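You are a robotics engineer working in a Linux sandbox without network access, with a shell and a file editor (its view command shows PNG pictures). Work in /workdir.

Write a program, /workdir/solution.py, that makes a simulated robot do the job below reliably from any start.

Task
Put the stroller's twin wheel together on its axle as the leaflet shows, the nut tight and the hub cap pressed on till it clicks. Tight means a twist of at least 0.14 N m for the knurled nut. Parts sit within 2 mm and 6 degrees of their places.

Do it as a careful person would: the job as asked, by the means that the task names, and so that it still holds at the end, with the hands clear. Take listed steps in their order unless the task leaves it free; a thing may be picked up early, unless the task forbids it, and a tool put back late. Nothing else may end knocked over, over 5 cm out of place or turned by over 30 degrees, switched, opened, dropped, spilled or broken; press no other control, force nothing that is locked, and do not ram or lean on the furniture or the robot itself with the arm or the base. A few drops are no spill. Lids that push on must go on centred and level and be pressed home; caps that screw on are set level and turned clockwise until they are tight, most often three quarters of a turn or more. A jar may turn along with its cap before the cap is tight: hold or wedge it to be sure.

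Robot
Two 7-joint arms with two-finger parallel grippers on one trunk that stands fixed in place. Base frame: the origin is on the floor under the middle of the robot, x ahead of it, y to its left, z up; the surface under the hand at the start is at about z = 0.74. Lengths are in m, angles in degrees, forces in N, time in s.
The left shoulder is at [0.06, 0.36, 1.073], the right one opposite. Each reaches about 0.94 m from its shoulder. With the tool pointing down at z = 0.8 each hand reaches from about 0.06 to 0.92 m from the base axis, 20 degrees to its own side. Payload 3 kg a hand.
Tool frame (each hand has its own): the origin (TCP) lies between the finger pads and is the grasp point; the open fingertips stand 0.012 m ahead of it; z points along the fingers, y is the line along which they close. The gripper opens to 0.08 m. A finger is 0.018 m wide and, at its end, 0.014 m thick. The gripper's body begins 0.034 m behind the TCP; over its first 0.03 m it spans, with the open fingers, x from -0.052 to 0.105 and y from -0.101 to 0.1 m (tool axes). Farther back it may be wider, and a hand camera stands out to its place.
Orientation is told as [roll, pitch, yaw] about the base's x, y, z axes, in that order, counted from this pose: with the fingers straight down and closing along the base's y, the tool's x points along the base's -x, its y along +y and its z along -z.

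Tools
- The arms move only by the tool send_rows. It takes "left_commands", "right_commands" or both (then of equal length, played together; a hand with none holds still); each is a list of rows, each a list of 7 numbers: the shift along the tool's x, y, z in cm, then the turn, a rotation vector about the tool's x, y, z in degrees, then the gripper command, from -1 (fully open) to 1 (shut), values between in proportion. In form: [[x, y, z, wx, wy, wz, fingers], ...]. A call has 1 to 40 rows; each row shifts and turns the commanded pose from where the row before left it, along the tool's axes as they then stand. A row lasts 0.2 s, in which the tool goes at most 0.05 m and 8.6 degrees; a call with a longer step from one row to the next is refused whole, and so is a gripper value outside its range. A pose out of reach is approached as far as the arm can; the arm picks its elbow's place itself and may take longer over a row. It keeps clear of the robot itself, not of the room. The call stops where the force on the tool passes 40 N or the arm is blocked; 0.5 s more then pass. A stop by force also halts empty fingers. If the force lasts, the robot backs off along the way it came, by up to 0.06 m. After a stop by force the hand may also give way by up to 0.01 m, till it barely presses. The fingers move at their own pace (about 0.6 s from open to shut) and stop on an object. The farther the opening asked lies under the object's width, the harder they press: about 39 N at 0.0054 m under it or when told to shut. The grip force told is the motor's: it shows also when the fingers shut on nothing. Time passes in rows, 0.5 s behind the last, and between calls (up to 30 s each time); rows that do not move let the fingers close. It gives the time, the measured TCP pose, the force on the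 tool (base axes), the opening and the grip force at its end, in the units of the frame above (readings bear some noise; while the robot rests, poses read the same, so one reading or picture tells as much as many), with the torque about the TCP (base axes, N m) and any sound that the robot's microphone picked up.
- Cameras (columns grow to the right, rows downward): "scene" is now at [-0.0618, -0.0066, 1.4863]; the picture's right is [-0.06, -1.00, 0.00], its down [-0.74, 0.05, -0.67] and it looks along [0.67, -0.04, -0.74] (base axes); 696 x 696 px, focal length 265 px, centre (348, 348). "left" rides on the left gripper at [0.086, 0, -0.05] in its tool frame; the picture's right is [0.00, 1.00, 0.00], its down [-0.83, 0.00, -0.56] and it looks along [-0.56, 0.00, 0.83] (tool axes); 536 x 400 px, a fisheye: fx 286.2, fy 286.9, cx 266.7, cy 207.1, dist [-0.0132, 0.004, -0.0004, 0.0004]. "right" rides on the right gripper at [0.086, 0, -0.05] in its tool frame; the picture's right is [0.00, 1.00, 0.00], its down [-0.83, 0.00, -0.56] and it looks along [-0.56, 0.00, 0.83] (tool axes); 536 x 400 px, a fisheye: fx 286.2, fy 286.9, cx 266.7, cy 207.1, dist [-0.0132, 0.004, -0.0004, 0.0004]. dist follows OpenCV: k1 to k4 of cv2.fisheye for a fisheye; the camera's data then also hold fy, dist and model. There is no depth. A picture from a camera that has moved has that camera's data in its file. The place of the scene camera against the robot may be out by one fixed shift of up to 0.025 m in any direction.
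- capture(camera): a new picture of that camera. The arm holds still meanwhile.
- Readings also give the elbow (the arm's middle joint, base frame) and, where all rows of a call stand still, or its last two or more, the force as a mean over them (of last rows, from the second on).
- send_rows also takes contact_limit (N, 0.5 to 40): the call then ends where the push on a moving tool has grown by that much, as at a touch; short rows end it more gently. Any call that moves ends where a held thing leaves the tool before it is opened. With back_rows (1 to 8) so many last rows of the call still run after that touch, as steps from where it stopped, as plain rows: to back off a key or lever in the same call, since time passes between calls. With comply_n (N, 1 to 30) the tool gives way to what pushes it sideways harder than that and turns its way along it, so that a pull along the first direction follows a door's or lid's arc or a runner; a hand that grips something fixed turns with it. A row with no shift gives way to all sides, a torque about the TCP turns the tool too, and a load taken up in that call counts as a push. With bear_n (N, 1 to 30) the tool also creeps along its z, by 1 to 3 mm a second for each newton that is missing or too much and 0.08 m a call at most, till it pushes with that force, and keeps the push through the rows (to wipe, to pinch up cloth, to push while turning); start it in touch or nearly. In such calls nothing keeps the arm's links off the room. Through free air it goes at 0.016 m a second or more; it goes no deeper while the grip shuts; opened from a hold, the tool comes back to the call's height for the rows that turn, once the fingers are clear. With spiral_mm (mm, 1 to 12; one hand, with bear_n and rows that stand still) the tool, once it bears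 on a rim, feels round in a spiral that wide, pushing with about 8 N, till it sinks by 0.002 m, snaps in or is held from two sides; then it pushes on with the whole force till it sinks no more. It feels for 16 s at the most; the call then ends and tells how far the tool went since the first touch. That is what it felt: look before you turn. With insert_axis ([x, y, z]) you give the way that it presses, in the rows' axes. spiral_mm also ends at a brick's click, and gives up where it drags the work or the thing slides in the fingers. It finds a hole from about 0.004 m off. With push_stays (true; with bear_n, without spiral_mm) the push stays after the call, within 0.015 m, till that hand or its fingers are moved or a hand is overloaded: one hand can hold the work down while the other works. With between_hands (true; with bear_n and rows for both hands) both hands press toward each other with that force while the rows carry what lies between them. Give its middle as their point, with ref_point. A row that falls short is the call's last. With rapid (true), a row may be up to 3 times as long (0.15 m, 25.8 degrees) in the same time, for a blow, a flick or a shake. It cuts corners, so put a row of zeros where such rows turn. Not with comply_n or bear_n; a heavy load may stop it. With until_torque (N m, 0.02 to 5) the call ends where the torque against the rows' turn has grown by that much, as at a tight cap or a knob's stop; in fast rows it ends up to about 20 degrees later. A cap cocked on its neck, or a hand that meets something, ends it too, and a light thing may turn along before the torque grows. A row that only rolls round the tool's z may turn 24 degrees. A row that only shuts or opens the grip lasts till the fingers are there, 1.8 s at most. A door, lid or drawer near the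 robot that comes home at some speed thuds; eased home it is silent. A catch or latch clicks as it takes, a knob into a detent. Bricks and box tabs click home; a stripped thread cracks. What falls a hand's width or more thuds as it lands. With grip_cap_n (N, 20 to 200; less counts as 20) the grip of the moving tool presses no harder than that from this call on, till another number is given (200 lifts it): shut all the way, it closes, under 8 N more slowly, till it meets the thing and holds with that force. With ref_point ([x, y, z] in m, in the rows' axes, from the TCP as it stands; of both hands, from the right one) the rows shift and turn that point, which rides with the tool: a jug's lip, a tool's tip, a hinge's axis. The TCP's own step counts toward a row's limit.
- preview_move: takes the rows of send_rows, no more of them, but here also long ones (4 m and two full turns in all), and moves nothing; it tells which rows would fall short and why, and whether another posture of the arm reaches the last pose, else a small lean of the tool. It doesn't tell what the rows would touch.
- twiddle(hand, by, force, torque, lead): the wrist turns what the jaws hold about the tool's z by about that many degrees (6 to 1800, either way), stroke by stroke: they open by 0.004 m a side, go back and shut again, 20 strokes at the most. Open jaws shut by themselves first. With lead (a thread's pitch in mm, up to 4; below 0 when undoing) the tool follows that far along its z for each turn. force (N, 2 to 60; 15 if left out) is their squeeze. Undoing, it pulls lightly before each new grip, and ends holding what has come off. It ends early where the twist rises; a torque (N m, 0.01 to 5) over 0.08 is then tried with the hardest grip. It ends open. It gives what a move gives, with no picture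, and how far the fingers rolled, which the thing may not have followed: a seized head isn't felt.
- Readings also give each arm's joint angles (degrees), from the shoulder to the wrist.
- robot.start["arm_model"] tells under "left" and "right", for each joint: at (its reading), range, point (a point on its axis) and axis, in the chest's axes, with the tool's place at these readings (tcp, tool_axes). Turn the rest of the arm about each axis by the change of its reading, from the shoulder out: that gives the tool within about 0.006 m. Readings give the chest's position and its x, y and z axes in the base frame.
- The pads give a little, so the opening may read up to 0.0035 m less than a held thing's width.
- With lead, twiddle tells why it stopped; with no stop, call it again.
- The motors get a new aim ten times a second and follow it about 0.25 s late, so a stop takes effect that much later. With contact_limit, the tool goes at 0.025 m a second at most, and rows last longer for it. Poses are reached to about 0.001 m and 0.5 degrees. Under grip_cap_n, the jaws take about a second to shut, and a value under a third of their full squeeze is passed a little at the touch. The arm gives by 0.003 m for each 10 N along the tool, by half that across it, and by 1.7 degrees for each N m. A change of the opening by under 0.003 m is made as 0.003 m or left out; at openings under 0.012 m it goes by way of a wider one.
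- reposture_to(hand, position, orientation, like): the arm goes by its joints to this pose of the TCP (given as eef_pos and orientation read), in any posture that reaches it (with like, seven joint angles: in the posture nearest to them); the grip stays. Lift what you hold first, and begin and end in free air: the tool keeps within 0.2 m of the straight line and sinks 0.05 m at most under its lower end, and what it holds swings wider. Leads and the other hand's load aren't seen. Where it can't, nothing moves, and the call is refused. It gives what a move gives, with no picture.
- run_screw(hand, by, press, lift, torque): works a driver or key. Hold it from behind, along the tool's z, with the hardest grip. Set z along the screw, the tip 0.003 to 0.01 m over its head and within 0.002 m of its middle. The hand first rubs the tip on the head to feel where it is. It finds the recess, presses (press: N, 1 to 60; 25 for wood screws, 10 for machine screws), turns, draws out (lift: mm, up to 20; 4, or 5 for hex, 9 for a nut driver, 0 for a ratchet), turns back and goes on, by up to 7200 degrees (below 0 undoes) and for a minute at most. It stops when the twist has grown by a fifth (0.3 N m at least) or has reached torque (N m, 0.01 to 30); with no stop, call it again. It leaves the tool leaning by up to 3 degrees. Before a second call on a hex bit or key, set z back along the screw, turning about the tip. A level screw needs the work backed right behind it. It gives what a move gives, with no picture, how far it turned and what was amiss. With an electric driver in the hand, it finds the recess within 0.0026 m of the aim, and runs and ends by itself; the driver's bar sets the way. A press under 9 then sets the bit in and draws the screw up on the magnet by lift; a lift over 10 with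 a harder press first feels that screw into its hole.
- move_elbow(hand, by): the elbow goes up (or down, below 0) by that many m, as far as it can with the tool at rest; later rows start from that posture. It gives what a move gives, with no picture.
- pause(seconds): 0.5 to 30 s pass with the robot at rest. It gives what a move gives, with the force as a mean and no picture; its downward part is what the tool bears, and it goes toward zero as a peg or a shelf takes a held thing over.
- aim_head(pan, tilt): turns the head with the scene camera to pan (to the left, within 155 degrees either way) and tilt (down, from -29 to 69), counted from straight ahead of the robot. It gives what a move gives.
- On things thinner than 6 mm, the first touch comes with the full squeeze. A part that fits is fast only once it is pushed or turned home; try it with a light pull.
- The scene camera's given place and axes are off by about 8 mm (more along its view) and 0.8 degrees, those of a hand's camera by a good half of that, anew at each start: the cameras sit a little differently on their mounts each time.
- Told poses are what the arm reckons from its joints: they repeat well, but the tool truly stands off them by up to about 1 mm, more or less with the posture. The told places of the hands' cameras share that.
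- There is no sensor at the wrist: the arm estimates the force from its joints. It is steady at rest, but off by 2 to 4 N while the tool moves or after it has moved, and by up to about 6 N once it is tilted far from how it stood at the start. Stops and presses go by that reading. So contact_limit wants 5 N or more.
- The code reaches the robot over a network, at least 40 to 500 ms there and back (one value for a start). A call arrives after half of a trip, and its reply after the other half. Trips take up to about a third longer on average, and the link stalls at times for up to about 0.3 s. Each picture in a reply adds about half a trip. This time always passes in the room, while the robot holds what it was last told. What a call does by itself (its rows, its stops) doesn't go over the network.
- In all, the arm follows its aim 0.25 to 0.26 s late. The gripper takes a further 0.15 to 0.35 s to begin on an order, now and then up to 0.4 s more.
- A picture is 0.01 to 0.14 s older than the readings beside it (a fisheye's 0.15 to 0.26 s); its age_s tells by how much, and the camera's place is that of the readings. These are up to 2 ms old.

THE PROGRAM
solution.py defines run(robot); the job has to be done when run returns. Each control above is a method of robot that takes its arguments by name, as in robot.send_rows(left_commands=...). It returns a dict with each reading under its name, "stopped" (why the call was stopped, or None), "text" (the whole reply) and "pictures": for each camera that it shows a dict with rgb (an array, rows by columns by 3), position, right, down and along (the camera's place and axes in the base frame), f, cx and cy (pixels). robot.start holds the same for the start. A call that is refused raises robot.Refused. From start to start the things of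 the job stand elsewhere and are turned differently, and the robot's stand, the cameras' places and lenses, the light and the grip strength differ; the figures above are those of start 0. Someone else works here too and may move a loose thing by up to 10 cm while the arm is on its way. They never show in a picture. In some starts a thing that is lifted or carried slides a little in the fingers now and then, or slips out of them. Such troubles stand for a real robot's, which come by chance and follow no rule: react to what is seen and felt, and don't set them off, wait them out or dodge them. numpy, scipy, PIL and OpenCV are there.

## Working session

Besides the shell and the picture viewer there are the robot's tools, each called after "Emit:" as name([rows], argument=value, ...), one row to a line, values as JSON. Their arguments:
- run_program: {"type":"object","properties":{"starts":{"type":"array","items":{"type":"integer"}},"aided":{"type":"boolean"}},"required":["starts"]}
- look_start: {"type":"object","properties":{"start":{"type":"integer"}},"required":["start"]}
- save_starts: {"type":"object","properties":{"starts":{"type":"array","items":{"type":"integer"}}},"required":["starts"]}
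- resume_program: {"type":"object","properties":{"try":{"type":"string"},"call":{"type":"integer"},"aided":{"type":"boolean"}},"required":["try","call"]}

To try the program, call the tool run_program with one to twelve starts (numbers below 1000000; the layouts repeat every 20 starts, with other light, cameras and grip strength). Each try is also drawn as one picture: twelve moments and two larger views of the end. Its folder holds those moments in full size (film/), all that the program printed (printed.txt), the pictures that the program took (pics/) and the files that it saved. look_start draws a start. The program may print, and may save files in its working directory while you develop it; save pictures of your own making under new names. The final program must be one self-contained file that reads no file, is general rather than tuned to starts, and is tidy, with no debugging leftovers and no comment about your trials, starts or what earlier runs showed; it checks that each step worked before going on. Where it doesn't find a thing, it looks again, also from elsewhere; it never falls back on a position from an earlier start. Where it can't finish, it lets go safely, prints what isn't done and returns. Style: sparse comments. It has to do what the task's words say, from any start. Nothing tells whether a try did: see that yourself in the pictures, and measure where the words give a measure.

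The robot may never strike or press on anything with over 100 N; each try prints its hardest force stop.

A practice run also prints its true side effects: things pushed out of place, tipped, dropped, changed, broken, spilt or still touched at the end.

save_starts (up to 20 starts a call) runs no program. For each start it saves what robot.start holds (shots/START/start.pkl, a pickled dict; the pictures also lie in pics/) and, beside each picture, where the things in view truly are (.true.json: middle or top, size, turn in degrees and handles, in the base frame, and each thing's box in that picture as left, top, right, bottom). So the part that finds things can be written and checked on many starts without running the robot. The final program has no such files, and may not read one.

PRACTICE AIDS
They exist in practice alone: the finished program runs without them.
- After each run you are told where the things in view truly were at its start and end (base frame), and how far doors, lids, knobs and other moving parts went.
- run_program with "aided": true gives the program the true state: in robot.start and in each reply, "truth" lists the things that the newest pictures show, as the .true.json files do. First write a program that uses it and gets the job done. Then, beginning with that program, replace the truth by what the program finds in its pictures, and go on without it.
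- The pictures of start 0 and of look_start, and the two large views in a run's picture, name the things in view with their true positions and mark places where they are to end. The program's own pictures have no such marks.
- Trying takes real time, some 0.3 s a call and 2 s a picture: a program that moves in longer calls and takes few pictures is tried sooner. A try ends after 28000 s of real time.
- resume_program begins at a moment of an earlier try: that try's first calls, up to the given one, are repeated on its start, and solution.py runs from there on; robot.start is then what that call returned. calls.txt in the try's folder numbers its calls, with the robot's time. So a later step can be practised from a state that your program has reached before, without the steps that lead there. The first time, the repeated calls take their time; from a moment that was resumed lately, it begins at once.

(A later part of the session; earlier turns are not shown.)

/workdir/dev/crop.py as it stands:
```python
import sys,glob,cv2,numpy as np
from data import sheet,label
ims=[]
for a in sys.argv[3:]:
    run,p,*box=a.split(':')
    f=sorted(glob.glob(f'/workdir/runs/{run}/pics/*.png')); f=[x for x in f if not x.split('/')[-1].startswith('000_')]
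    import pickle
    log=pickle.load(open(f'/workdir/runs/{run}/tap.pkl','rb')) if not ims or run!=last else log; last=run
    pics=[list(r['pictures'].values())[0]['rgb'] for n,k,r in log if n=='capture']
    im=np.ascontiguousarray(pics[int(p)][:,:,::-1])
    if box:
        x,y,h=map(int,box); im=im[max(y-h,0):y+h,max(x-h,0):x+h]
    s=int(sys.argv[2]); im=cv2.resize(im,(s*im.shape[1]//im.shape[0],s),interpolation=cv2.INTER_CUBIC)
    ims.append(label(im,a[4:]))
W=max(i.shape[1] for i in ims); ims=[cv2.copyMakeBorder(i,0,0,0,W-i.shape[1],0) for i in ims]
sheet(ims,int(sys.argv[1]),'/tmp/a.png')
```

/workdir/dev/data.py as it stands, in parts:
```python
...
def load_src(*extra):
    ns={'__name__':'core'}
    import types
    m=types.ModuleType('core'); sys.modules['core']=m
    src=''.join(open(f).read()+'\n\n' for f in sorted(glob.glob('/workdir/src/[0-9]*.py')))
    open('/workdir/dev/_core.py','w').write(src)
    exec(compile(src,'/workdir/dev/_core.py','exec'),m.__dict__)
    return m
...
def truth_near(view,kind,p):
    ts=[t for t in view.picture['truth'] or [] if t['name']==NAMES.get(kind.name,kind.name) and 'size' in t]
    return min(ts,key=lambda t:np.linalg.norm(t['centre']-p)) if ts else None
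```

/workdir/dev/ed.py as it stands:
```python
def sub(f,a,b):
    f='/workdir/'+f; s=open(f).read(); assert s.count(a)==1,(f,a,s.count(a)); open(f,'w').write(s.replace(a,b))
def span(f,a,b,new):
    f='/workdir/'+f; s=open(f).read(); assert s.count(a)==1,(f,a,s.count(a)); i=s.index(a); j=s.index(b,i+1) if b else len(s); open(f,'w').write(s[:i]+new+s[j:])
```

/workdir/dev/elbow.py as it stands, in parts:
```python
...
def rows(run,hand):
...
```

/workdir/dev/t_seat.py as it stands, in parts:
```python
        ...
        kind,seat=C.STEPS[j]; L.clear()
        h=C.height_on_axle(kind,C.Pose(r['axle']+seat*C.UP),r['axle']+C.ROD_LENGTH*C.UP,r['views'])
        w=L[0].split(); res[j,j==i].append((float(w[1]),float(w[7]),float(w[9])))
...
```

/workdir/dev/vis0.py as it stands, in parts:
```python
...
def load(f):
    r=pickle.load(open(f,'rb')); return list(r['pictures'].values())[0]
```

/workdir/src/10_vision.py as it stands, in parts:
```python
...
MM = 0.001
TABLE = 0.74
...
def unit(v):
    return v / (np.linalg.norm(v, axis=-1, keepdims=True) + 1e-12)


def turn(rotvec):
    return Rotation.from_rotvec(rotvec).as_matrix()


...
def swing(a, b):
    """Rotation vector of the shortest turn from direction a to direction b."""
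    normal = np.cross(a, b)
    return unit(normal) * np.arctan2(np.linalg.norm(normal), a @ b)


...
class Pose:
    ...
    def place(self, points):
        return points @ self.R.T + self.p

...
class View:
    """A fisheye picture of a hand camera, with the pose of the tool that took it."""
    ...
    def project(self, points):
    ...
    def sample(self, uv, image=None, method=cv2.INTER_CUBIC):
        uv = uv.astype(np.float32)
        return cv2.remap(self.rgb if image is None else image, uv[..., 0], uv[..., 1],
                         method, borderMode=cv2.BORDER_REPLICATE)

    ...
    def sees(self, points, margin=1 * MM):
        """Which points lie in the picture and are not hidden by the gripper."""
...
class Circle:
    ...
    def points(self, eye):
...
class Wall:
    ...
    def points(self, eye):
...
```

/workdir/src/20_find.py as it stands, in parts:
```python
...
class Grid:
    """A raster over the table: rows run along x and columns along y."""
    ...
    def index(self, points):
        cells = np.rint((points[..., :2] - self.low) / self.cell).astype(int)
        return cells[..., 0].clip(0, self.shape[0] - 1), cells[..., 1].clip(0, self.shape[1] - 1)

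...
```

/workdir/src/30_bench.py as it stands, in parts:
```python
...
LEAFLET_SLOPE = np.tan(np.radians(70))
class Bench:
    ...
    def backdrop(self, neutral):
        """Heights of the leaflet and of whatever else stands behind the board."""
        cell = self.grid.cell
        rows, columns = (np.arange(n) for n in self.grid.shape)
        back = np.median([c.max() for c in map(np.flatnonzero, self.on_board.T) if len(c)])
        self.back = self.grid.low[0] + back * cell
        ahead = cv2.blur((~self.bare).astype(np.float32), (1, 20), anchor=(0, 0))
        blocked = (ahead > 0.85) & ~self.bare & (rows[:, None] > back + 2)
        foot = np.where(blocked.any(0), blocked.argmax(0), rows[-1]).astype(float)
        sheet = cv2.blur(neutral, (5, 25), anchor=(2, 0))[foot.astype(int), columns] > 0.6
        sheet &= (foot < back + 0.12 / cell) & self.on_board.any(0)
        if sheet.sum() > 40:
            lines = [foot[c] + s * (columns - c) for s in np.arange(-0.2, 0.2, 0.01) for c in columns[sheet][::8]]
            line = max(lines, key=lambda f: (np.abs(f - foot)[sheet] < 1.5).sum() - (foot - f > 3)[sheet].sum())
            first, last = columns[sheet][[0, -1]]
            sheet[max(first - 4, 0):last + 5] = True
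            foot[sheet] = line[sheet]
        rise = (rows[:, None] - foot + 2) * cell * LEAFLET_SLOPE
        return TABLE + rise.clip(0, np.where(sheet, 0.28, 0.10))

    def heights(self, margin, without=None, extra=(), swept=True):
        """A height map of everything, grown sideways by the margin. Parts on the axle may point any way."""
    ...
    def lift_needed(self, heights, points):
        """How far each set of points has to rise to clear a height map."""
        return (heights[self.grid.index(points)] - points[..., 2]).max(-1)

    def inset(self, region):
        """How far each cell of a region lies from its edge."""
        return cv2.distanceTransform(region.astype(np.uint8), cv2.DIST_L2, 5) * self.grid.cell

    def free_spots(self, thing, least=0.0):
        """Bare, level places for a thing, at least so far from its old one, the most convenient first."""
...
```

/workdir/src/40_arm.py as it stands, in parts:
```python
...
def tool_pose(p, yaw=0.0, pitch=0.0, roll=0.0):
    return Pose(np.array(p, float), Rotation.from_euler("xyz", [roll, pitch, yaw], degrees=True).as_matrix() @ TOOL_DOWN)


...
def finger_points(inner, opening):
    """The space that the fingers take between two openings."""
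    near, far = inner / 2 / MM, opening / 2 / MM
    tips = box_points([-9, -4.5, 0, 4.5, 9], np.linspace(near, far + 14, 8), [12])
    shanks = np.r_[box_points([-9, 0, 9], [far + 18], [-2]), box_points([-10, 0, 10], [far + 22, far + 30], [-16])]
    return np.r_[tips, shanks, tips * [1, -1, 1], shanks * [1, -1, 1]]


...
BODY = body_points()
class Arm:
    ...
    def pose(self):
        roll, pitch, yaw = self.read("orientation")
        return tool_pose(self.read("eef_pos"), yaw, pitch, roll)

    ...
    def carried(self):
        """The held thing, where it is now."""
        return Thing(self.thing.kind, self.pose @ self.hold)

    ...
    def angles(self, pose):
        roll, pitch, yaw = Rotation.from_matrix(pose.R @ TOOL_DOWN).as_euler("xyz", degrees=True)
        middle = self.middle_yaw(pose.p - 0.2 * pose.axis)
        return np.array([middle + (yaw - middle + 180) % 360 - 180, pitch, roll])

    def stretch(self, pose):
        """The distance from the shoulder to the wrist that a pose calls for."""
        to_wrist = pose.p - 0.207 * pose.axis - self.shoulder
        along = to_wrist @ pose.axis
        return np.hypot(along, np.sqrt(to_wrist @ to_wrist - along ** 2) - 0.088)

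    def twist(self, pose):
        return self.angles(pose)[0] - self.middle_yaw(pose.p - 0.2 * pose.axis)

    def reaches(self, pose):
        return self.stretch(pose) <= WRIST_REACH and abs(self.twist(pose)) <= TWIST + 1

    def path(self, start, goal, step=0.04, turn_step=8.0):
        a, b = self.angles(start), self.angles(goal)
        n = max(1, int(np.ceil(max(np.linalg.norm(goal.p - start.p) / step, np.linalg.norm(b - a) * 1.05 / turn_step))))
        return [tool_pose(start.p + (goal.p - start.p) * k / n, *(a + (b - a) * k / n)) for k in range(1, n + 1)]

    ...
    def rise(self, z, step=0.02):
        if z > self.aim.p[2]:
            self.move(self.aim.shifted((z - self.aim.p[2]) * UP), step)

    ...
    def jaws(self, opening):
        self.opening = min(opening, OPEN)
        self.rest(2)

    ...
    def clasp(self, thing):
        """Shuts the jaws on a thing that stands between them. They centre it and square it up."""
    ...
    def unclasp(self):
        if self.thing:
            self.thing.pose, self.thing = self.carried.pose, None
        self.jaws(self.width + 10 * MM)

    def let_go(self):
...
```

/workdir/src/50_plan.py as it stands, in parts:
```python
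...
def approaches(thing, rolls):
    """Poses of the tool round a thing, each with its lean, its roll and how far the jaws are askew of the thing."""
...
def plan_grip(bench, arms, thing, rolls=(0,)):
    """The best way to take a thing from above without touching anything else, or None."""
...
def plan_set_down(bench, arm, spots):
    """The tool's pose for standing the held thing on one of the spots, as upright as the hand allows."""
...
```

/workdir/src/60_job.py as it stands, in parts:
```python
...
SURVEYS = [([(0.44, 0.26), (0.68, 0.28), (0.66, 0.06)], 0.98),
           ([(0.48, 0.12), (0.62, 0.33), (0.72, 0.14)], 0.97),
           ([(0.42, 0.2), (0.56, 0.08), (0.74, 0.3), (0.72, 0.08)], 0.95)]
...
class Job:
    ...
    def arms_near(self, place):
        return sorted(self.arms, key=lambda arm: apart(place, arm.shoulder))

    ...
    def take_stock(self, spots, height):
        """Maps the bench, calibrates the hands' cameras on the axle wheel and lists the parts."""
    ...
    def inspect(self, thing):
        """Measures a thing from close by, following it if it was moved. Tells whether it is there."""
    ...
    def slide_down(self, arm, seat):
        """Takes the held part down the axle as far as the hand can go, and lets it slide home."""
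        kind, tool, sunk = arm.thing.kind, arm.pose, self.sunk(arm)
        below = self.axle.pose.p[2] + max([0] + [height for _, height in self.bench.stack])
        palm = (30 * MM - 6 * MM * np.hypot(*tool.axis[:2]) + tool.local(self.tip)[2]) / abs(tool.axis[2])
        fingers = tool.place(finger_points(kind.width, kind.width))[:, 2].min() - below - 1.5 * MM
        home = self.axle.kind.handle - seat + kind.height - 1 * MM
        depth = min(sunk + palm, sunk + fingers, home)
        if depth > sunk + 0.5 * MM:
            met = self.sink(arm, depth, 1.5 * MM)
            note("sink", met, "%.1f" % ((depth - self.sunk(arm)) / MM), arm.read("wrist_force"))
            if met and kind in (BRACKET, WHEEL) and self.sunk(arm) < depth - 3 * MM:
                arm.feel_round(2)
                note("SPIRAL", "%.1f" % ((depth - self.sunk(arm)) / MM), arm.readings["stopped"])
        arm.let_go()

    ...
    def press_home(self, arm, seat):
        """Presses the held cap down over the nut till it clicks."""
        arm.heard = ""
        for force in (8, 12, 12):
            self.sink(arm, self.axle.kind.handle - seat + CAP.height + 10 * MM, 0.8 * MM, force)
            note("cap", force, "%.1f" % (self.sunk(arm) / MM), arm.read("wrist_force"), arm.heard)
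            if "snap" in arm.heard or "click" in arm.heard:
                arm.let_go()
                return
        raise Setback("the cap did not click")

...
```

```bash
cd /workdir; python3 - <<'E'
import sys; sys.path.insert(0,'dev')
from ed import *
f='src/60_job.py'
sub(f,'max([0] + [height for _, height in self.bench.stack])','max([0] + [top for k, top in self.bench.stack if k.radius > kind.width / 2])')
sub(f,'for force in (8, 12, 12):','for force in (8, 14, 22, 30):')
f='src/40_arm.py'
sub(f,'''        if self.thing:
            self.thing.pose, self.thing = self.carried.pose, None
        self.jaws(self.width + 10 * MM)
''','''        width = self.thing.kind.width if self.thing else self.width
        if self.thing:
            self.thing.pose, self.thing = self.carried.pose, None
        self.jaws(width + 11 * MM)
''')
E
sed -i 's/C.ROD_LENGTH/C.AXLE.handle/' dev/t_seat.py; export OMP_NUM_THREADS=1; (cd dev; timeout 550 python3 t_seat.py 2>&1 | cut -c1-150 | tail -40) & (cd dev; timeout 550 python3 t_hand4.py 2>&1 | grep -v synth | cut -c1-150 | tail -40 > /tmp/h4.txt); wait; cat /tmp/h4.txt
```

```text
014_start17 277 3 spacer sleeve pos unseen None | dz -1.3 dxy 0.4 tilt 8.8 share 0.24 colour 0.01 | dz 39.3 dxy 0.1 tilt 3.5 share 0.25 colour 0.00
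014_start17 367 5 bearing pos there 5.7 | dz 5.7 dxy 0.4 tilt 4.3 share 0.66 colour 1.00 | dz 5.8 dxy 0.4 tilt 4.4 share 0.66 colour 1.00
014_start17 412 6 washer pos there 5.1 | dz 0.9 dxy 0.6 tilt 3.1 share 0.29 colour 1.00 | dz 5.1 dxy 0.4 tilt 7.1 share 0.58 colour 1.00
015_start14 273 3 spacer sleeve pos there -2.2 | dz -2.2 dxy 1.0 tilt 2.1 share 0.34 colour 0.79 | dz -2.2 dxy 1.0 tilt 2.1 share 0.34 colour 0.79
015_start15 196 1 washer pos unseen None | dz -3.1 dxy 0.4 tilt 2.2 share 0.16 colour 0.00 | dz 74.8 dxy 0.6 tilt 14.6 share 0.27 colour 0.80
015_start15 335 3 spacer sleeve pos there -2.4 | dz -2.4 dxy 0.5 tilt 7.1 share 0.32 colour 0.80 | dz -2.3 dxy 0.4 tilt 10.7 share 0.35 colour 0.82
015_start15 497 6 washer pos there None | dz -4.6 dxy 0.5 tilt 4.1 share 0.52 colour 0.00 | dz 35.9 dxy 0.6 tilt 6.7 share 0.26 colour 0.83
015_start15 554 7 loose wheel pos there -2.9 | dz -2.9 dxy 0.3 tilt 0.2 share 0.98 colour 0.69 | dz -2.9 dxy 0.3 tilt 0.2 share 0.98 colour 0.69
015_start2 400 4 leg bracket pos there 2.1 | dz 2.1 dxy 0.7 tilt 0.5 share 0.47 colour 1.00 | dz 2.2 dxy 0.7 tilt 0.4 share 0.47 colour 1.00
015_start6 266 3 spacer sleeve pos there -3.0 | dz -3.0 dxy 0.2 tilt 2.7 share 0.38 colour 1.00 | dz 1.2 dxy 1.1 tilt 15.9 share 0.25 colour 0.93
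015_start6 584 9 knurled nut pos unseen None | dz 0.4 dxy 0.1 tilt 0.4 share 0.01 colour 0.95 | dz 7.8 dxy 0.3 tilt 15.4 share 0.08 colour 0.98
015_start8 465 6 washer pos there -2.6 | dz -2.6 dxy 0.2 tilt 2.4 share 0.58 colour 1.00 | dz -2.7 dxy 0.1 tilt 2.0 share 0.54 colour 1.00
0 brake ring pos med [-0.3   0.51  1.  ] min [-1.5   0.47  1.  ] neg max [0 0 0]
1 washer pos med [-0.1   0.78  1.  ] min [-3.1   0.16  0.  ] neg max [-3.    0.17  0.  ]
2 bearing pos med [-0.7   0.63  1.  ] min [-2.    0.5   0.81] neg max [5.2  0.07 0.26]
3 spacer sleeve pos med [-1.    0.33  0.76] min [-3.    0.24  0.01] neg max [2.1  0.3  0.23]
4 leg bracket pos med [1.3  0.46 1.  ] min [-0.2   0.41  1.  ] neg max [2.   0.28 0.09]
5 bearing pos med [-0.55  0.66  1.  ] min [-1.5   0.56  0.91] neg max [0.   0.16 0.19]
6 washer pos med [-0.9  0.6  1. ] min [-4.6   0.29  0.  ] neg max [3.   0.73 0.  ]
7 loose wheel pos med [0.5  0.98 0.85] min [-2.9   0.9   0.66] neg max [1.4  0.1  0.43]
8 washer pos med [0.05 0.76 1.  ] min [-0.8  0.7  1. ] neg max [0.8  0.19 0.16]
9 knurled nut pos med [-0.25  0.74  1.  ] min [-0.8   0.01  0.9 ] neg max [1.1  0.37 0.82]
10 hub cap pos med [-0.5   0.85  1.  ] min [-0.8   0.79  1.  ] neg max [1.   0.46 0.92]
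loose wheel err [-0.05  0.33 -0.25] [0.35 0.42 0.47] swing -0.2 share 0.88 min 0.73 bad 0 / 18
    015_start11 335 [ 3.35  0.61 -0.73] tilt 1 true 0 share 0.78
    015_start2 380 [ 2.75  0.99 -1.09] tilt 0 true 0 share 0.82
leg bracket err [-0.35  0.38 -0.21] [1.47 0.65 0.63] swing 0.4 share 0.82 min 0.63 bad 0 / 20
    015_start1 119 [ 0.11 -0.3  -0.17] tilt 0 true 0 share 0.43
    015_start11 126 [-0.26 -0.46 -0.05] tilt 1 true 0 share 0.50
    015_start15 126 [ 0.44 -0.37  0.72] tilt 0 true 0 share 0.37
    015_start3 120 [ 0.13 -0.34  0.32] tilt 0 true 0 share 0.46
    015_start5 123 [-0.22 -0.13  0.09] tilt 0 true 0 share 0.44
    015_start6 120 [ 1.62 -0.16  0.97] tilt 1 true 1 share 0.45
    015_start7 105 [-0.27  0.29  0.69] tilt 1 true 0 share 0.39
    015_start8 145 [0.09 0.18 0.72] tilt 0 true 0 share 0.48
brake ring err [ 0.09 -0.13  0.09] [0.63 0.31 0.42] swing -0.2 share 0.48 min 0.37 bad 0 / 26
    014_start0 411 [-0.54  0.41  0.24] tilt 1 true 1 share 0.48
    015_start4 456 [-0.15 -0.55 -1.55] tilt 1 true 17 share 0.39
washer err [-0.22 -0.21 -0.05] [0.63 0.43 0.48] swing -0.1 share 0.80 min 0.39 bad 2 / 64
bearing err [-0.07  0.04  0.08] [0.47 0.4  0.45] swing -0.3 share 0.83 min 0.58 bad 0 / 46
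hub cap err [ 0.01  0.   -0.16] [0.53 0.56 0.44] swing 0.7 share 0.82 min 0.68 bad 0 / 14
spacer sleeve err [-0.57  0.03  0.33] [0.41 0.41 0.54] swing -0.1 share 0.77 min 0.58 bad 1 / 24
knurled nut err [ 0.35  0.03 -0.09] [0.89 0.34 0.31] swing 0.3 share 0.79 min 0.75 bad 0 / 16
```

```bash
cd /workdir; cat > dev/offline.py <<'E'
import sys; sys.path.insert(0,'/workdir/dev')
from data import *
C=load_src(); MM=1e-3; np.set_printoptions(suppress=True,precision=3,linewidth=200)
def captures(run):
    log=pickle.load(open(f'/workdir/runs/{run}/tap.pkl','rb'))
    out=[]
    for n,(name,k,r) in enumerate(log):
        if name=='capture':
            h=k['camera']; pr=log[n-1][2]
            ro,pi,ya=pr[h+'_orientation']; pic=r['pictures'][h]; pic['truth']=r.get('truth')
            out.append((h,pic,C.tool_pose(pr[h+'_eef_pos'],ya,pi,ro),pr[h+'_grip_width']))
    return log,out
class Fake:
    pass
def stock(run):
    log,caps=captures(run); rb=Fake(); rb.start=log[0][2]
    job=C.Job(rb); job.k=0
    def view(i):
        h,pic,tool,w=caps[i]; arm=[a for a in job.arms if a.hand==h][0]
        return C.View(pic,tool,w,arm.mount_fix,arm.cast)
    def vf(arm,place,yaw):
        job.k+=1; assert caps[job.k-1][0]==arm.hand; return view(job.k-1)
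    job.view_from=vf; job.view=view; job.caps=caps
    job.take_stock(*C.SURVEYS[0])
    return job
def show(t): return '%s %s tilt %.0f q%.2f'%(t.kind.name,t.middle,t.pose.tilt,t.score)
E
cat > dev/t_plan.py <<'E'
from offline import *
import time
run,kind,i=sys.argv[1],getattr(C,sys.argv[2]),int(sys.argv[3])
job=stock(run); b=job.bench
th=[t for t in b.things if t.kind is kind][0]; print(show(th),'back',b.back,'centre',b.centre)
vs=[job.view(i),job.view(i+1)]
job.views_of=lambda *a,**k:vs
C.note=lambda *w:print(*[show(x) if isinstance(x,C.Thing) else x for x in w])
print(job.inspect(th),th.pose.axis,th.pose.R[:,0],truth_near(vs[0],kind,th.middle))
t0=time.time(); g=C.plan_grip(b,job.arms_near(th.pose.p),th); print('%.1fs'%(time.time()-t0))
if g:
    a=g.arm; print(a.hand,a.angles(g.tool),g.tool.p,g.opening,g.firm,g.grounded,g.cost,a.stretch(g.tool))
    type(a).pose=property(lambda s:s.aim); a.aim=g.tool; a.jaws=lambda o:None; a.spans=lambda k:True; a.clasp(th)
    for rep in range(2):
        t0=time.time(); goal=C.plan_set_down(b,a,b.free_spots(th)); a.aim=goal; print('set',a.angles(goal),goal.p,show(a.carried),'%.1fs'%(time.time()-t0))
        if not a.carried.pose.tilt>30: break
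        ax=C.unit(a.carried.pose.axis*[1,1,0]); m=a.carried.middle; z=b.floor[b.grid.index(m)]
        th.pose=C.Pose(np.r_[m[:2],z+kind.radius]+ax*kind.height/2,C.turn(C.swing(C.UP,ax)))
        g=C.plan_grip(b,job.arms_near(th.pose.p),th); a=g.arm; print(a.hand,a.angles(g.tool),g.tool.p); a.aim=g.tool; a.jaws=lambda o:None; a.spans=lambda k:True; a.clasp(th)
hm=b.heights(0); im=((hm-.73)/.12*255).clip(0,255).astype(np.uint8)[::-1,::-1]; cv2.imwrite('/tmp/h.png',im)
E
grep -n 'inspect \[sleev' runs/015_start3/log.txt | head -2 | cut -c1-160;  grep -n 'inspect \[brack' runs/015_start7/log.txt | head -2| cut -c1-160; grep -n 'stock\|inspect \[brack' runs/015_start10/log.txt | head -2| cut -c1-160
```

```text
45: 387 #236 p45 inspect [sleev 0.873,0.258,0.7470 t90 q0.48 err -1.3,0.6,1.0 T90]
47: 393 #242 p47 inspect [sleev 0.873,0.258,0.7471 t90 q0.44 err -1.3,0.5,1.1 T90]
56: 411 #275 p52 inspect [brack 0.829,0.068,0.7660 t0 q0.72 err 0.1,-2.1,0.0 T0]
58: 418 #281 p54 inspect [brack 0.829,0.068,0.7660 t0 q0.74 err 0.3,-1.9,0.0 T0]
```

```bash
cd /workdir/dev; export OMP_NUM_THREADS=1; python3 t_plan.py 015_start3 SPACER 44 2>&1 | tail; cp /tmp/h.png /tmp/h3.png; python3 t_plan.py 015_start7 BRACKET 51 2>&1 | tail; python3 -c "
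import cv2,numpy as np
cv2.imwrite('/tmp/a.png',np.vstack([cv2.imread('/tmp/h3.png'),cv2.imread('/tmp/h.png')]))"
```

```text
spacer sleeve [0.871 0.254 0.751] tilt 0 q0.71 back 0.857 centre [0.708 0.035 0.   ]
inspect spacer sleeve [0.873 0.257 0.747] tilt 90 q0.55
True [-1.     0.023  0.007] [0.012 0.208 0.978] {'name': 'spacer sleeve', 'centre': [0.874, 0.257, 0.746], 'size': [0.014, 0.014, 0.022], 'yaw': -91.0, 'tilt': 90, 'foot_top_z': [0.737, 0.755]}
0.0s
leg bracket [0.832 0.075 0.766] tilt 0 q0.68 back 0.856 centre [ 0.708 -0.064  0.   ]
inspect leg bracket [0.829 0.068 0.766] tilt 0 q0.72
True [-0.  0.  1.] [ 0.207  0.978 -0.   ] {'name': 'leg bracket', 'centre': [0.829, 0.07, 0.766], 'size': [0.181, 0.038, 0.032], 'yaw': -107.0, 'tilt': 0, 'foot_top_z': [0.75, 0.782]}
0.7s
left [-101.957    4.      14.   ] [0.827 0.068 0.785] 0.0555 False False 13.53796131331614 0.6963746841765487
set [-101.957    4.122    0.   ] [0.396 0.027 0.775] leg bracket [0.396 0.028 0.756] tilt 0 q0.00 0.1s
```

View /tmp/a.png

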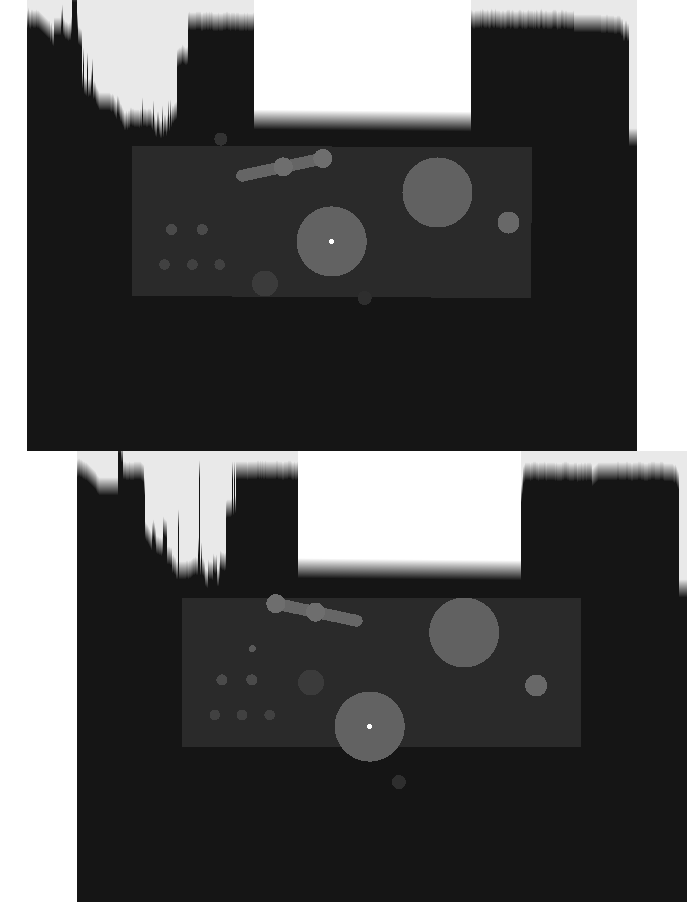

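```bash
cd /workdir/dev; export OMP_NUM_THREADS=1; cat > t_plan2.py <<'E'
from offline import *
run,kind,i=sys.argv[1],getattr(C,sys.argv[2]),int(sys.argv[3])
job=stock(run); b=job.bench
th=[t for t in b.things if t.kind is kind][0]
vs=[job.view(i),job.view(i+1)]; job.views_of=lambda *a,**k:vs; job.inspect(th)
arm=job.arms_near(th.pose.p)[0]
tight=b.heights(1.5*MM,th); around=b.heights(8*MM)
for tool,lean,roll,skew in C.approaches(th,(0,)):
    f=tool.place(C.finger_points(kind.width+4*MM,kind.width+10*MM)); B=tool.place(C.BODY)
    d=around[b.grid.index(B)]-B[:,2]
    if arm.stretch(tool)<.72: print(arm.angles(tool).round(),'str %.3f tw %.0f'%(arm.stretch(tool),arm.twist(tool)),'fing %.1f body %.1f'%(b.lift_needed(tight,f)/MM,d.max()/MM),C.BODY[d.argmax()]*1e3,B[d.argmax()])
E
python3 t_plan2.py 015_start3 SPACER 44; python3 crop.py 2 420 015_start3:44 015_start3:45
```

```text
[-181.    8.    0.] str 0.715 tw -129 fing 3.3 body 179.3 [105. 101. -34.] [0.969 0.154 0.798]
[-181.   12.    0.] str 0.704 tw -129 fing 3.8 body 161.6 [105. 101. -34.] [0.966 0.154 0.805]
[-181.   16.    0.] str 0.693 tw -129 fing 4.2 body 144.1 [105. 101. -34.] [0.961 0.154 0.811]
[-181.   20.    0.] str 0.684 tw -129 fing 4.6 body 126.1 [105.     72.143 -34.   ] [0.957 0.183 0.818]
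[-181.   24.    0.] str 0.676 tw -128 fing 5.0 body 104.6 [105. 101. -34.] [0.951 0.154 0.823]
[-181.   30.    0.] str 0.666 tw -128 fing 5.4 body 74.6 [105. 101. -34.] [0.943 0.155 0.831]
[-181.   36.    0.] str 0.659 tw -128 fing 5.7 body 40.0 [105. 101. -34.] [0.934 0.155 0.839]
[-181.   42.    0.] str 0.655 tw -128 fing 5.8 body 41.1 [-56.     28.857 -34.   ] [0.806 0.23  0.737]
[-1. -8.  0.] str 0.715 tw 51 fing 3.3 body 53.8 [-56.    -86.571 -34.   ] [0.921 0.17  0.791]
[ -1. -12.  -0.] str 0.704 tw 51 fing 3.8 body 48.3 [-41.364 101.    -34.   ] [0.908 0.357 0.792]
[ -1. -16.   0.] str 0.693 tw 51 fing 4.2 body 42.1 [-56. 101. -34.] [0.919 0.357 0.798]
[ -1. -20.   0.] str 0.684 tw 51 fing 4.6 body 39.2 [-56. 101. -34.] [0.915 0.357 0.801]
[ -1. -24.   0.] str 0.676 tw 52 fing 5.0 body 36.5 [-56. 101. -34.] [0.911 0.357 0.803]
[ -1. -30.  -0.] str 0.666 tw 52 fing 5.4 body 36.9 [ 75.727 -72.143 -34.   ] [0.787 0.187 0.741]
[ -1. -36.  -0.] str 0.659 tw 52 fing 5.7 body 45.7 [ 75.727 -72.143 -34.   ] [0.788 0.187 0.732]
[ -1. -42.  -0.] str 0.655 tw 52 fing 5.8 body 64.1 [ 90.364 -43.286 -34.   ] [0.78  0.216 0.714]
```

View /tmp/a.png

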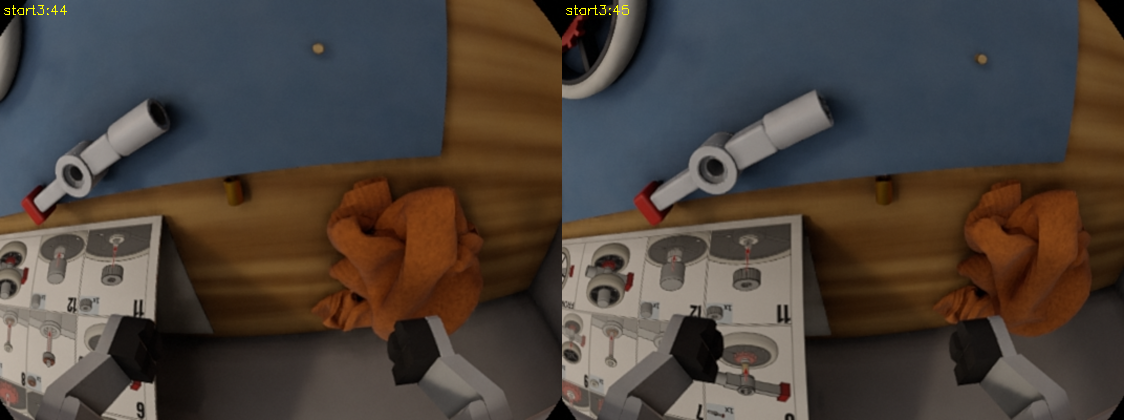

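```bash
cd /workdir; ls shots | tr '\n' ' '; python3 - <<'E'
import json,glob,collections
seen=collections.defaultdict(set)
for f in glob.glob('/workdir/shots/*/pics/*scene.true.json'):
    d=json.load(open(f)); d=d if isinstance(d,list) else d.get('things',d)
    for t in d: seen[t['name']].add(str(t.get('size')))
for k,v in seen.items(): print(k,list(v)[:3])
E
cd dev; python3 crop.py 4 300 015_start1:2 015_start2:1 015_start4:1 015_start5:1 015_start6:1 015_start7:1 015_start8:1 015_start10:1 015_start11:1 015_start14:1 015_start15:1 015_start15:4
```

```text
0 1 10 11 12 13 14 15 16 17 18 19 2 3 4 5 6 7 8 9 axle wheel ['[0.14, 0.14, 0.114]']
brake ring ['[0.052, 0.052, 0.008]']
nylon washer ['[0.021, 0.021, 0.003]']
ball bearing ['[0.022, 0.022, 0.007]']
spacer sleeve ['[0.014, 0.014, 0.022]']
loose wheel ['[0.14, 0.14, 0.026]']
leg bracket ['[0.181, 0.038, 0.032]']
knurled nut ['[0.028, 0.028, 0.012]']
hub cap ['[0.044, 0.044, 0.029]']
blue work board ['[0.8, 0.3, 0.018]']
twin wheel leaflet ['[0.42, 0.193, 0.265]']
orange toddler top ['None']
```

View /tmp/a.png

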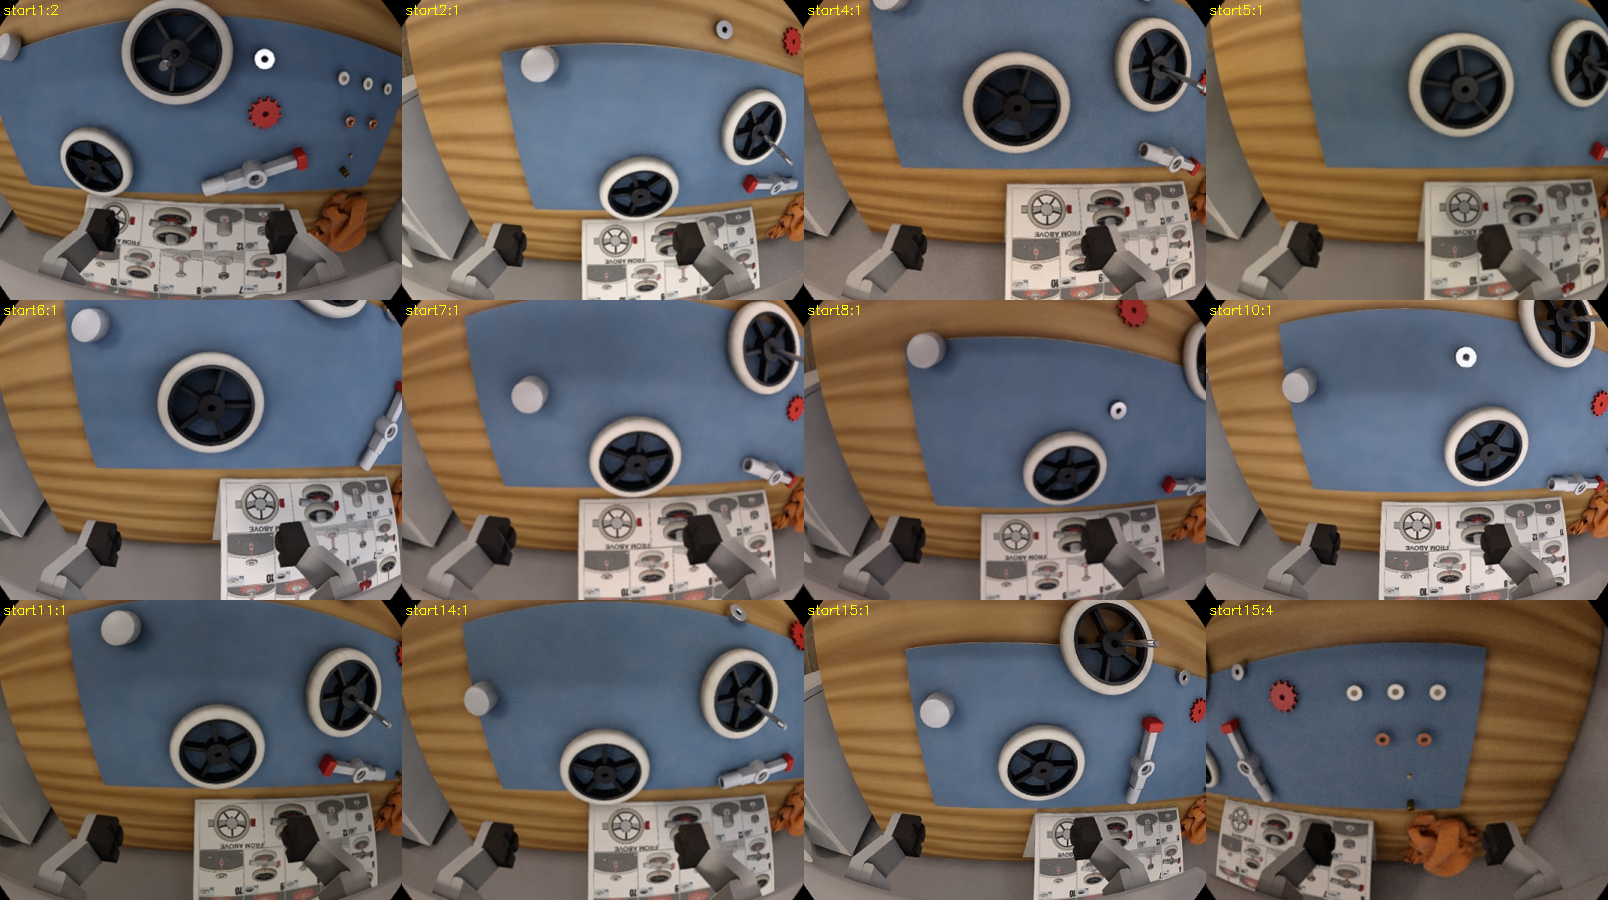

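```bash
cd /workdir/dev; python3 - <<'E'
import json,glob
for n in (3,15,1):
    d=json.load(open(f'/workdir/shots/{n}/pics/000_scene.true.json')); d=d if isinstance(d,list) else d.get('things',d)
    for t in d:
        if 'orange' in t['name'] or 'leaflet' in t['name']: print(n,t)
E
cat > t_rag.py <<'E'
from offline import *
job=stock('015_start3'); vs=[job.view(i) for i in (4,44,45,48,49)]
g=C.Grid([.86,.27],[1.06,.52],1.5*MM); zs=np.arange(.735,.86,.003); cost=[]
for z in zs:
    P=g.points(z); ims=[np.log(v.sample(v.project(P)).mean(-1).clip(1)) for v in vs]; ims=[i-cv2.GaussianBlur(i,(0,0),6) for i in ims]
    ok=[v.sees(P,4*MM) for v in vs]; m=sum(i*o for i,o in zip(ims,ok))/np.maximum(sum(ok),1)
    cost.append(cv2.GaussianBlur((sum(o*np.abs(i-m) for i,o in zip(ims,ok))/np.maximum(sum(ok)-1,.01)+(sum(ok)<2)).astype(np.float32),(0,0),3))
h=(zs[np.argmin(cost,0)]-.74)/MM
print('y',(g.low[1]+np.arange(0,g.shape[1],10)*g.cell).round(3))
for i in range(0,g.shape[0],10): print('%.3f'%(g.low[0]+i*g.cell),h[i,::10].round().astype(int))
E
OMP_NUM_THREADS=1 python3 t_rag.py
```

```text
1 {'name': 'twin wheel leaflet', 'centre': [0.983, -0.093, 0.873], 'size': [0.42, 0.193, 0.265], 'yaw': -93.0, 'tilt': 0, 'foot_top_z': [0.74, 1.005], 'box': [315, 282, 410, 352]}
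y [0.27  0.285 0.3   0.315 0.33  0.345 0.36  0.375 0.39  0.405 0.42  0.435 0.45  0.465 0.48  0.495 0.51 ]
0.860 [ 88  55  52  25  28  -5  -5  -5  82  19  -2 115 103   1   4   4   1]
0.875 [ 58  49  40  -2  -5  -2  -5  -5  85  64  -5 118 106  64   1  -2  -2]
0.890 [  4   1  -2   7   1  -5  13  10  82  43  46 115 112 103  49  43  -2]
0.905 [ -2  -2  -5  -5  -5  40  73  -5  88  55  58  19 103 103 100  34   1]
0.920 [ -5   4  -2  -5  10  25  46 100  85  64  67  25  88  91  61  91  19]
0.935 [  1  -5  -2  -5 118  10  46  94  88  73  46  34  10  76  76  46  79]
0.950 [ -2  -2  -2  -2 112 115  43  88  76  73  82 118  73  -2  58  64  64]
0.965 [  1  -2  -2  -2 118 115  37  43  76  67  94  73 112 115  52  64  52]
0.980 [ -2  -2  -2  -2 115 118  13  37  19  61  58  67 106 115 118 118 118]
0.995 [ -2  -2  -2 118 118 115   1  46  13  55  49  46  58  97 118 112 115]
1.010 [ -2  -2  -2 112 115 106  79  43  -2  -5  43  37  67  46 118 112 106]
1.025 [ 79  -5  -2 106 109 109 100  34  16  -5  37  31  31  58  85 112 103]
1.040 [ 73  82  64 100 100 103  97  22   7  -5  -5  25  19  19  49  76 106]
1.055 [ 73  79  58 100  94  97  82  22   7  -5  -5  16  37   4  43  37  88]
```

```bash
cd /workdir; python3 - <<'E'
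import sys; sys.path.insert(0,'dev')
from ed import *
f='src/30_bench.py'
sub(f,'''        rise = (rows[:, None] - foot + 2) * cell * LEAFLET_SLOPE
        return TABLE + rise.clip(0, np.where(sheet, 0.28, 0.10))
''','''        leaflet = ((rows[:, None] - foot + 2) * cell * LEAFLET_SLOPE).clip(0, 0.28)
        heap = (1.3 * self.inset(rows[:, None] >= foot)).clip(0, 0.10)
        return TABLE + np.where(sheet, leaflet, heap)
''')
sub(f,'"""Heights of the leaflet and of whatever else stands behind the board."""','"""Heights of the leaflet and of whatever else is heaped behind the board."""')
E
cd dev; cat > t_plan2.py <<'E'
from offline import *
import itertools
run,kind,i=sys.argv[1],getattr(C,sys.argv[2]),int(sys.argv[3])
job=stock(run); b=job.bench
th=[t for t in b.things if t.kind is kind][0]
vs=[job.view(i),job.view(i+1)]; job.views_of=lambda *a,**k:vs; job.inspect(th)
arm=job.arms_near(th.pose.p)[0]
print('leaflet foot',b.grid.low[0]+b.grid.cell*np.argmax(b.fixed[:,b.grid.index(np.array([0,.16]))[1]]>.755))
for drop in (None,C.BRACKET):
  b.things=[t for t in b.things if t.kind is not drop]
  tight=b.heights(1.5*MM,th); around=b.heights(8*MM); out=[]
  for y0,dy,lean,roll,sh in itertools.product((0,180),(-20,-10,0,10,20),C.LEANS,(0,8,-8,14,-14,20,-20),(0,-6)):
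    R=C.tool_pose([0,0,0],y0+dy-1,lean,roll).R; tool=C.Pose(th.middle+[sh*MM,0,0]-3*MM*R[:,2],R)
    if not arm.reaches(tool): continue
    f=tool.place(C.finger_points(kind.width+4*MM,kind.width+10*MM)); B=tool.place(C.BODY)
    d=around[b.grid.index(B)]-B[:,2]
    out.append((round(max(b.lift_needed(tight,f)/MM+.8,d.max()/MM+3),1),y0,dy,lean,roll,sh,round(b.lift_needed(tight,f)/MM,1),B[d.argmax()]))
  out.sort(key=lambda o:o[0]); print(drop and drop.name,*out[:12],sep='\n')
E
OMP_NUM_THREADS=1 python3 t_plan2.py 015_start3 SPACER 44
```

```text
leaflet foot 0.898
None
(np.float64(11.3), 0, -10, -12, -8, 0, np.float64(10.5), array([0.908, 0.198, 0.802]))
(np.float64(13.3), 0, -20, -12, -8, -6, np.float64(12.5), array([0.804, 0.394, 0.747]))
(np.float64(13.3), 0, -20, -16, -8, 0, np.float64(12.0), array([0.811, 0.394, 0.74 ]))
(np.float64(13.3), 0, -10, -12, -8, -6, np.float64(12.5), array([0.782, 0.381, 0.747]))
(np.float64(13.3), 0, -10, -16, -8, 0, np.float64(10.7), array([0.788, 0.381, 0.74 ]))
(np.float64(13.8), 0, -20, -16, -8, -6, np.float64(13.0), array([0.805, 0.394, 0.74 ]))
(np.float64(13.8), 0, -10, -16, -8, -6, np.float64(13.0), array([0.782, 0.381, 0.74 ]))
(np.float64(13.9), 0, 0, -16, -8, 0, np.float64(7.5), array([0.788, 0.221, 0.767]))
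(np.float64(13.9), 0, 0, -16, -8, -6, np.float64(13.0), array([0.782, 0.221, 0.767]))
(np.float64(14.4), 0, -10, -12, 0, 0, np.float64(3.8), array([0.908, 0.192, 0.795]))
(np.float64(14.6), 0, -20, -12, 0, 0, np.float64(13.8), array([0.784, 0.214, 0.77 ]))
(np.float64(14.6), 0, -20, -12, 0, -6, np.float64(13.8), array([0.786, 0.195, 0.773]))
leg bracket
(np.float64(5.0), 0, -10, -16, 0, 0, np.float64(4.2), array([0.905, 0.192, 0.798]))
(np.float64(7.2), 0, -10, -20, 0, 0, np.float64(4.6), array([0.744, 0.179, 0.746]))
(np.float64(7.2), 0, 0, -20, 0, -6, np.float64(4.6), array([0.754, 0.158, 0.746]))
(np.float64(11.3), 0, -10, -12, -8, 0, np.float64(10.5), array([0.908, 0.198, 0.802]))
(np.float64(13.3), 0, -20, -12, -8, -6, np.float64(12.5), array([0.804, 0.394, 0.747]))
(np.float64(13.3), 0, -20, -16, -8, 0, np.float64(12.0), array([0.811, 0.394, 0.74 ]))
(np.float64(13.3), 0, -10, -12, -8, -6, np.float64(12.5), array([0.782, 0.381, 0.747]))
(np.float64(13.3), 0, -10, -16, -8, 0, np.float64(10.7), array([0.788, 0.381, 0.74 ]))
(np.float64(13.3), 0, 0, -16, -8, 0, np.float64(7.5), array([0.768, 0.364, 0.74 ]))
(np.float64(13.8), 0, -20, -16, -8, -6, np.float64(13.0), array([0.805, 0.394, 0.74 ]))
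(np.float64(13.8), 0, -10, -16, -8, -6, np.float64(13.0), array([0.782, 0.381, 0.74 ]))
(np.float64(13.8), 0, 0, -16, -8, -6, np.float64(13.0), array([0.762, 0.364, 0.74 ]))
```

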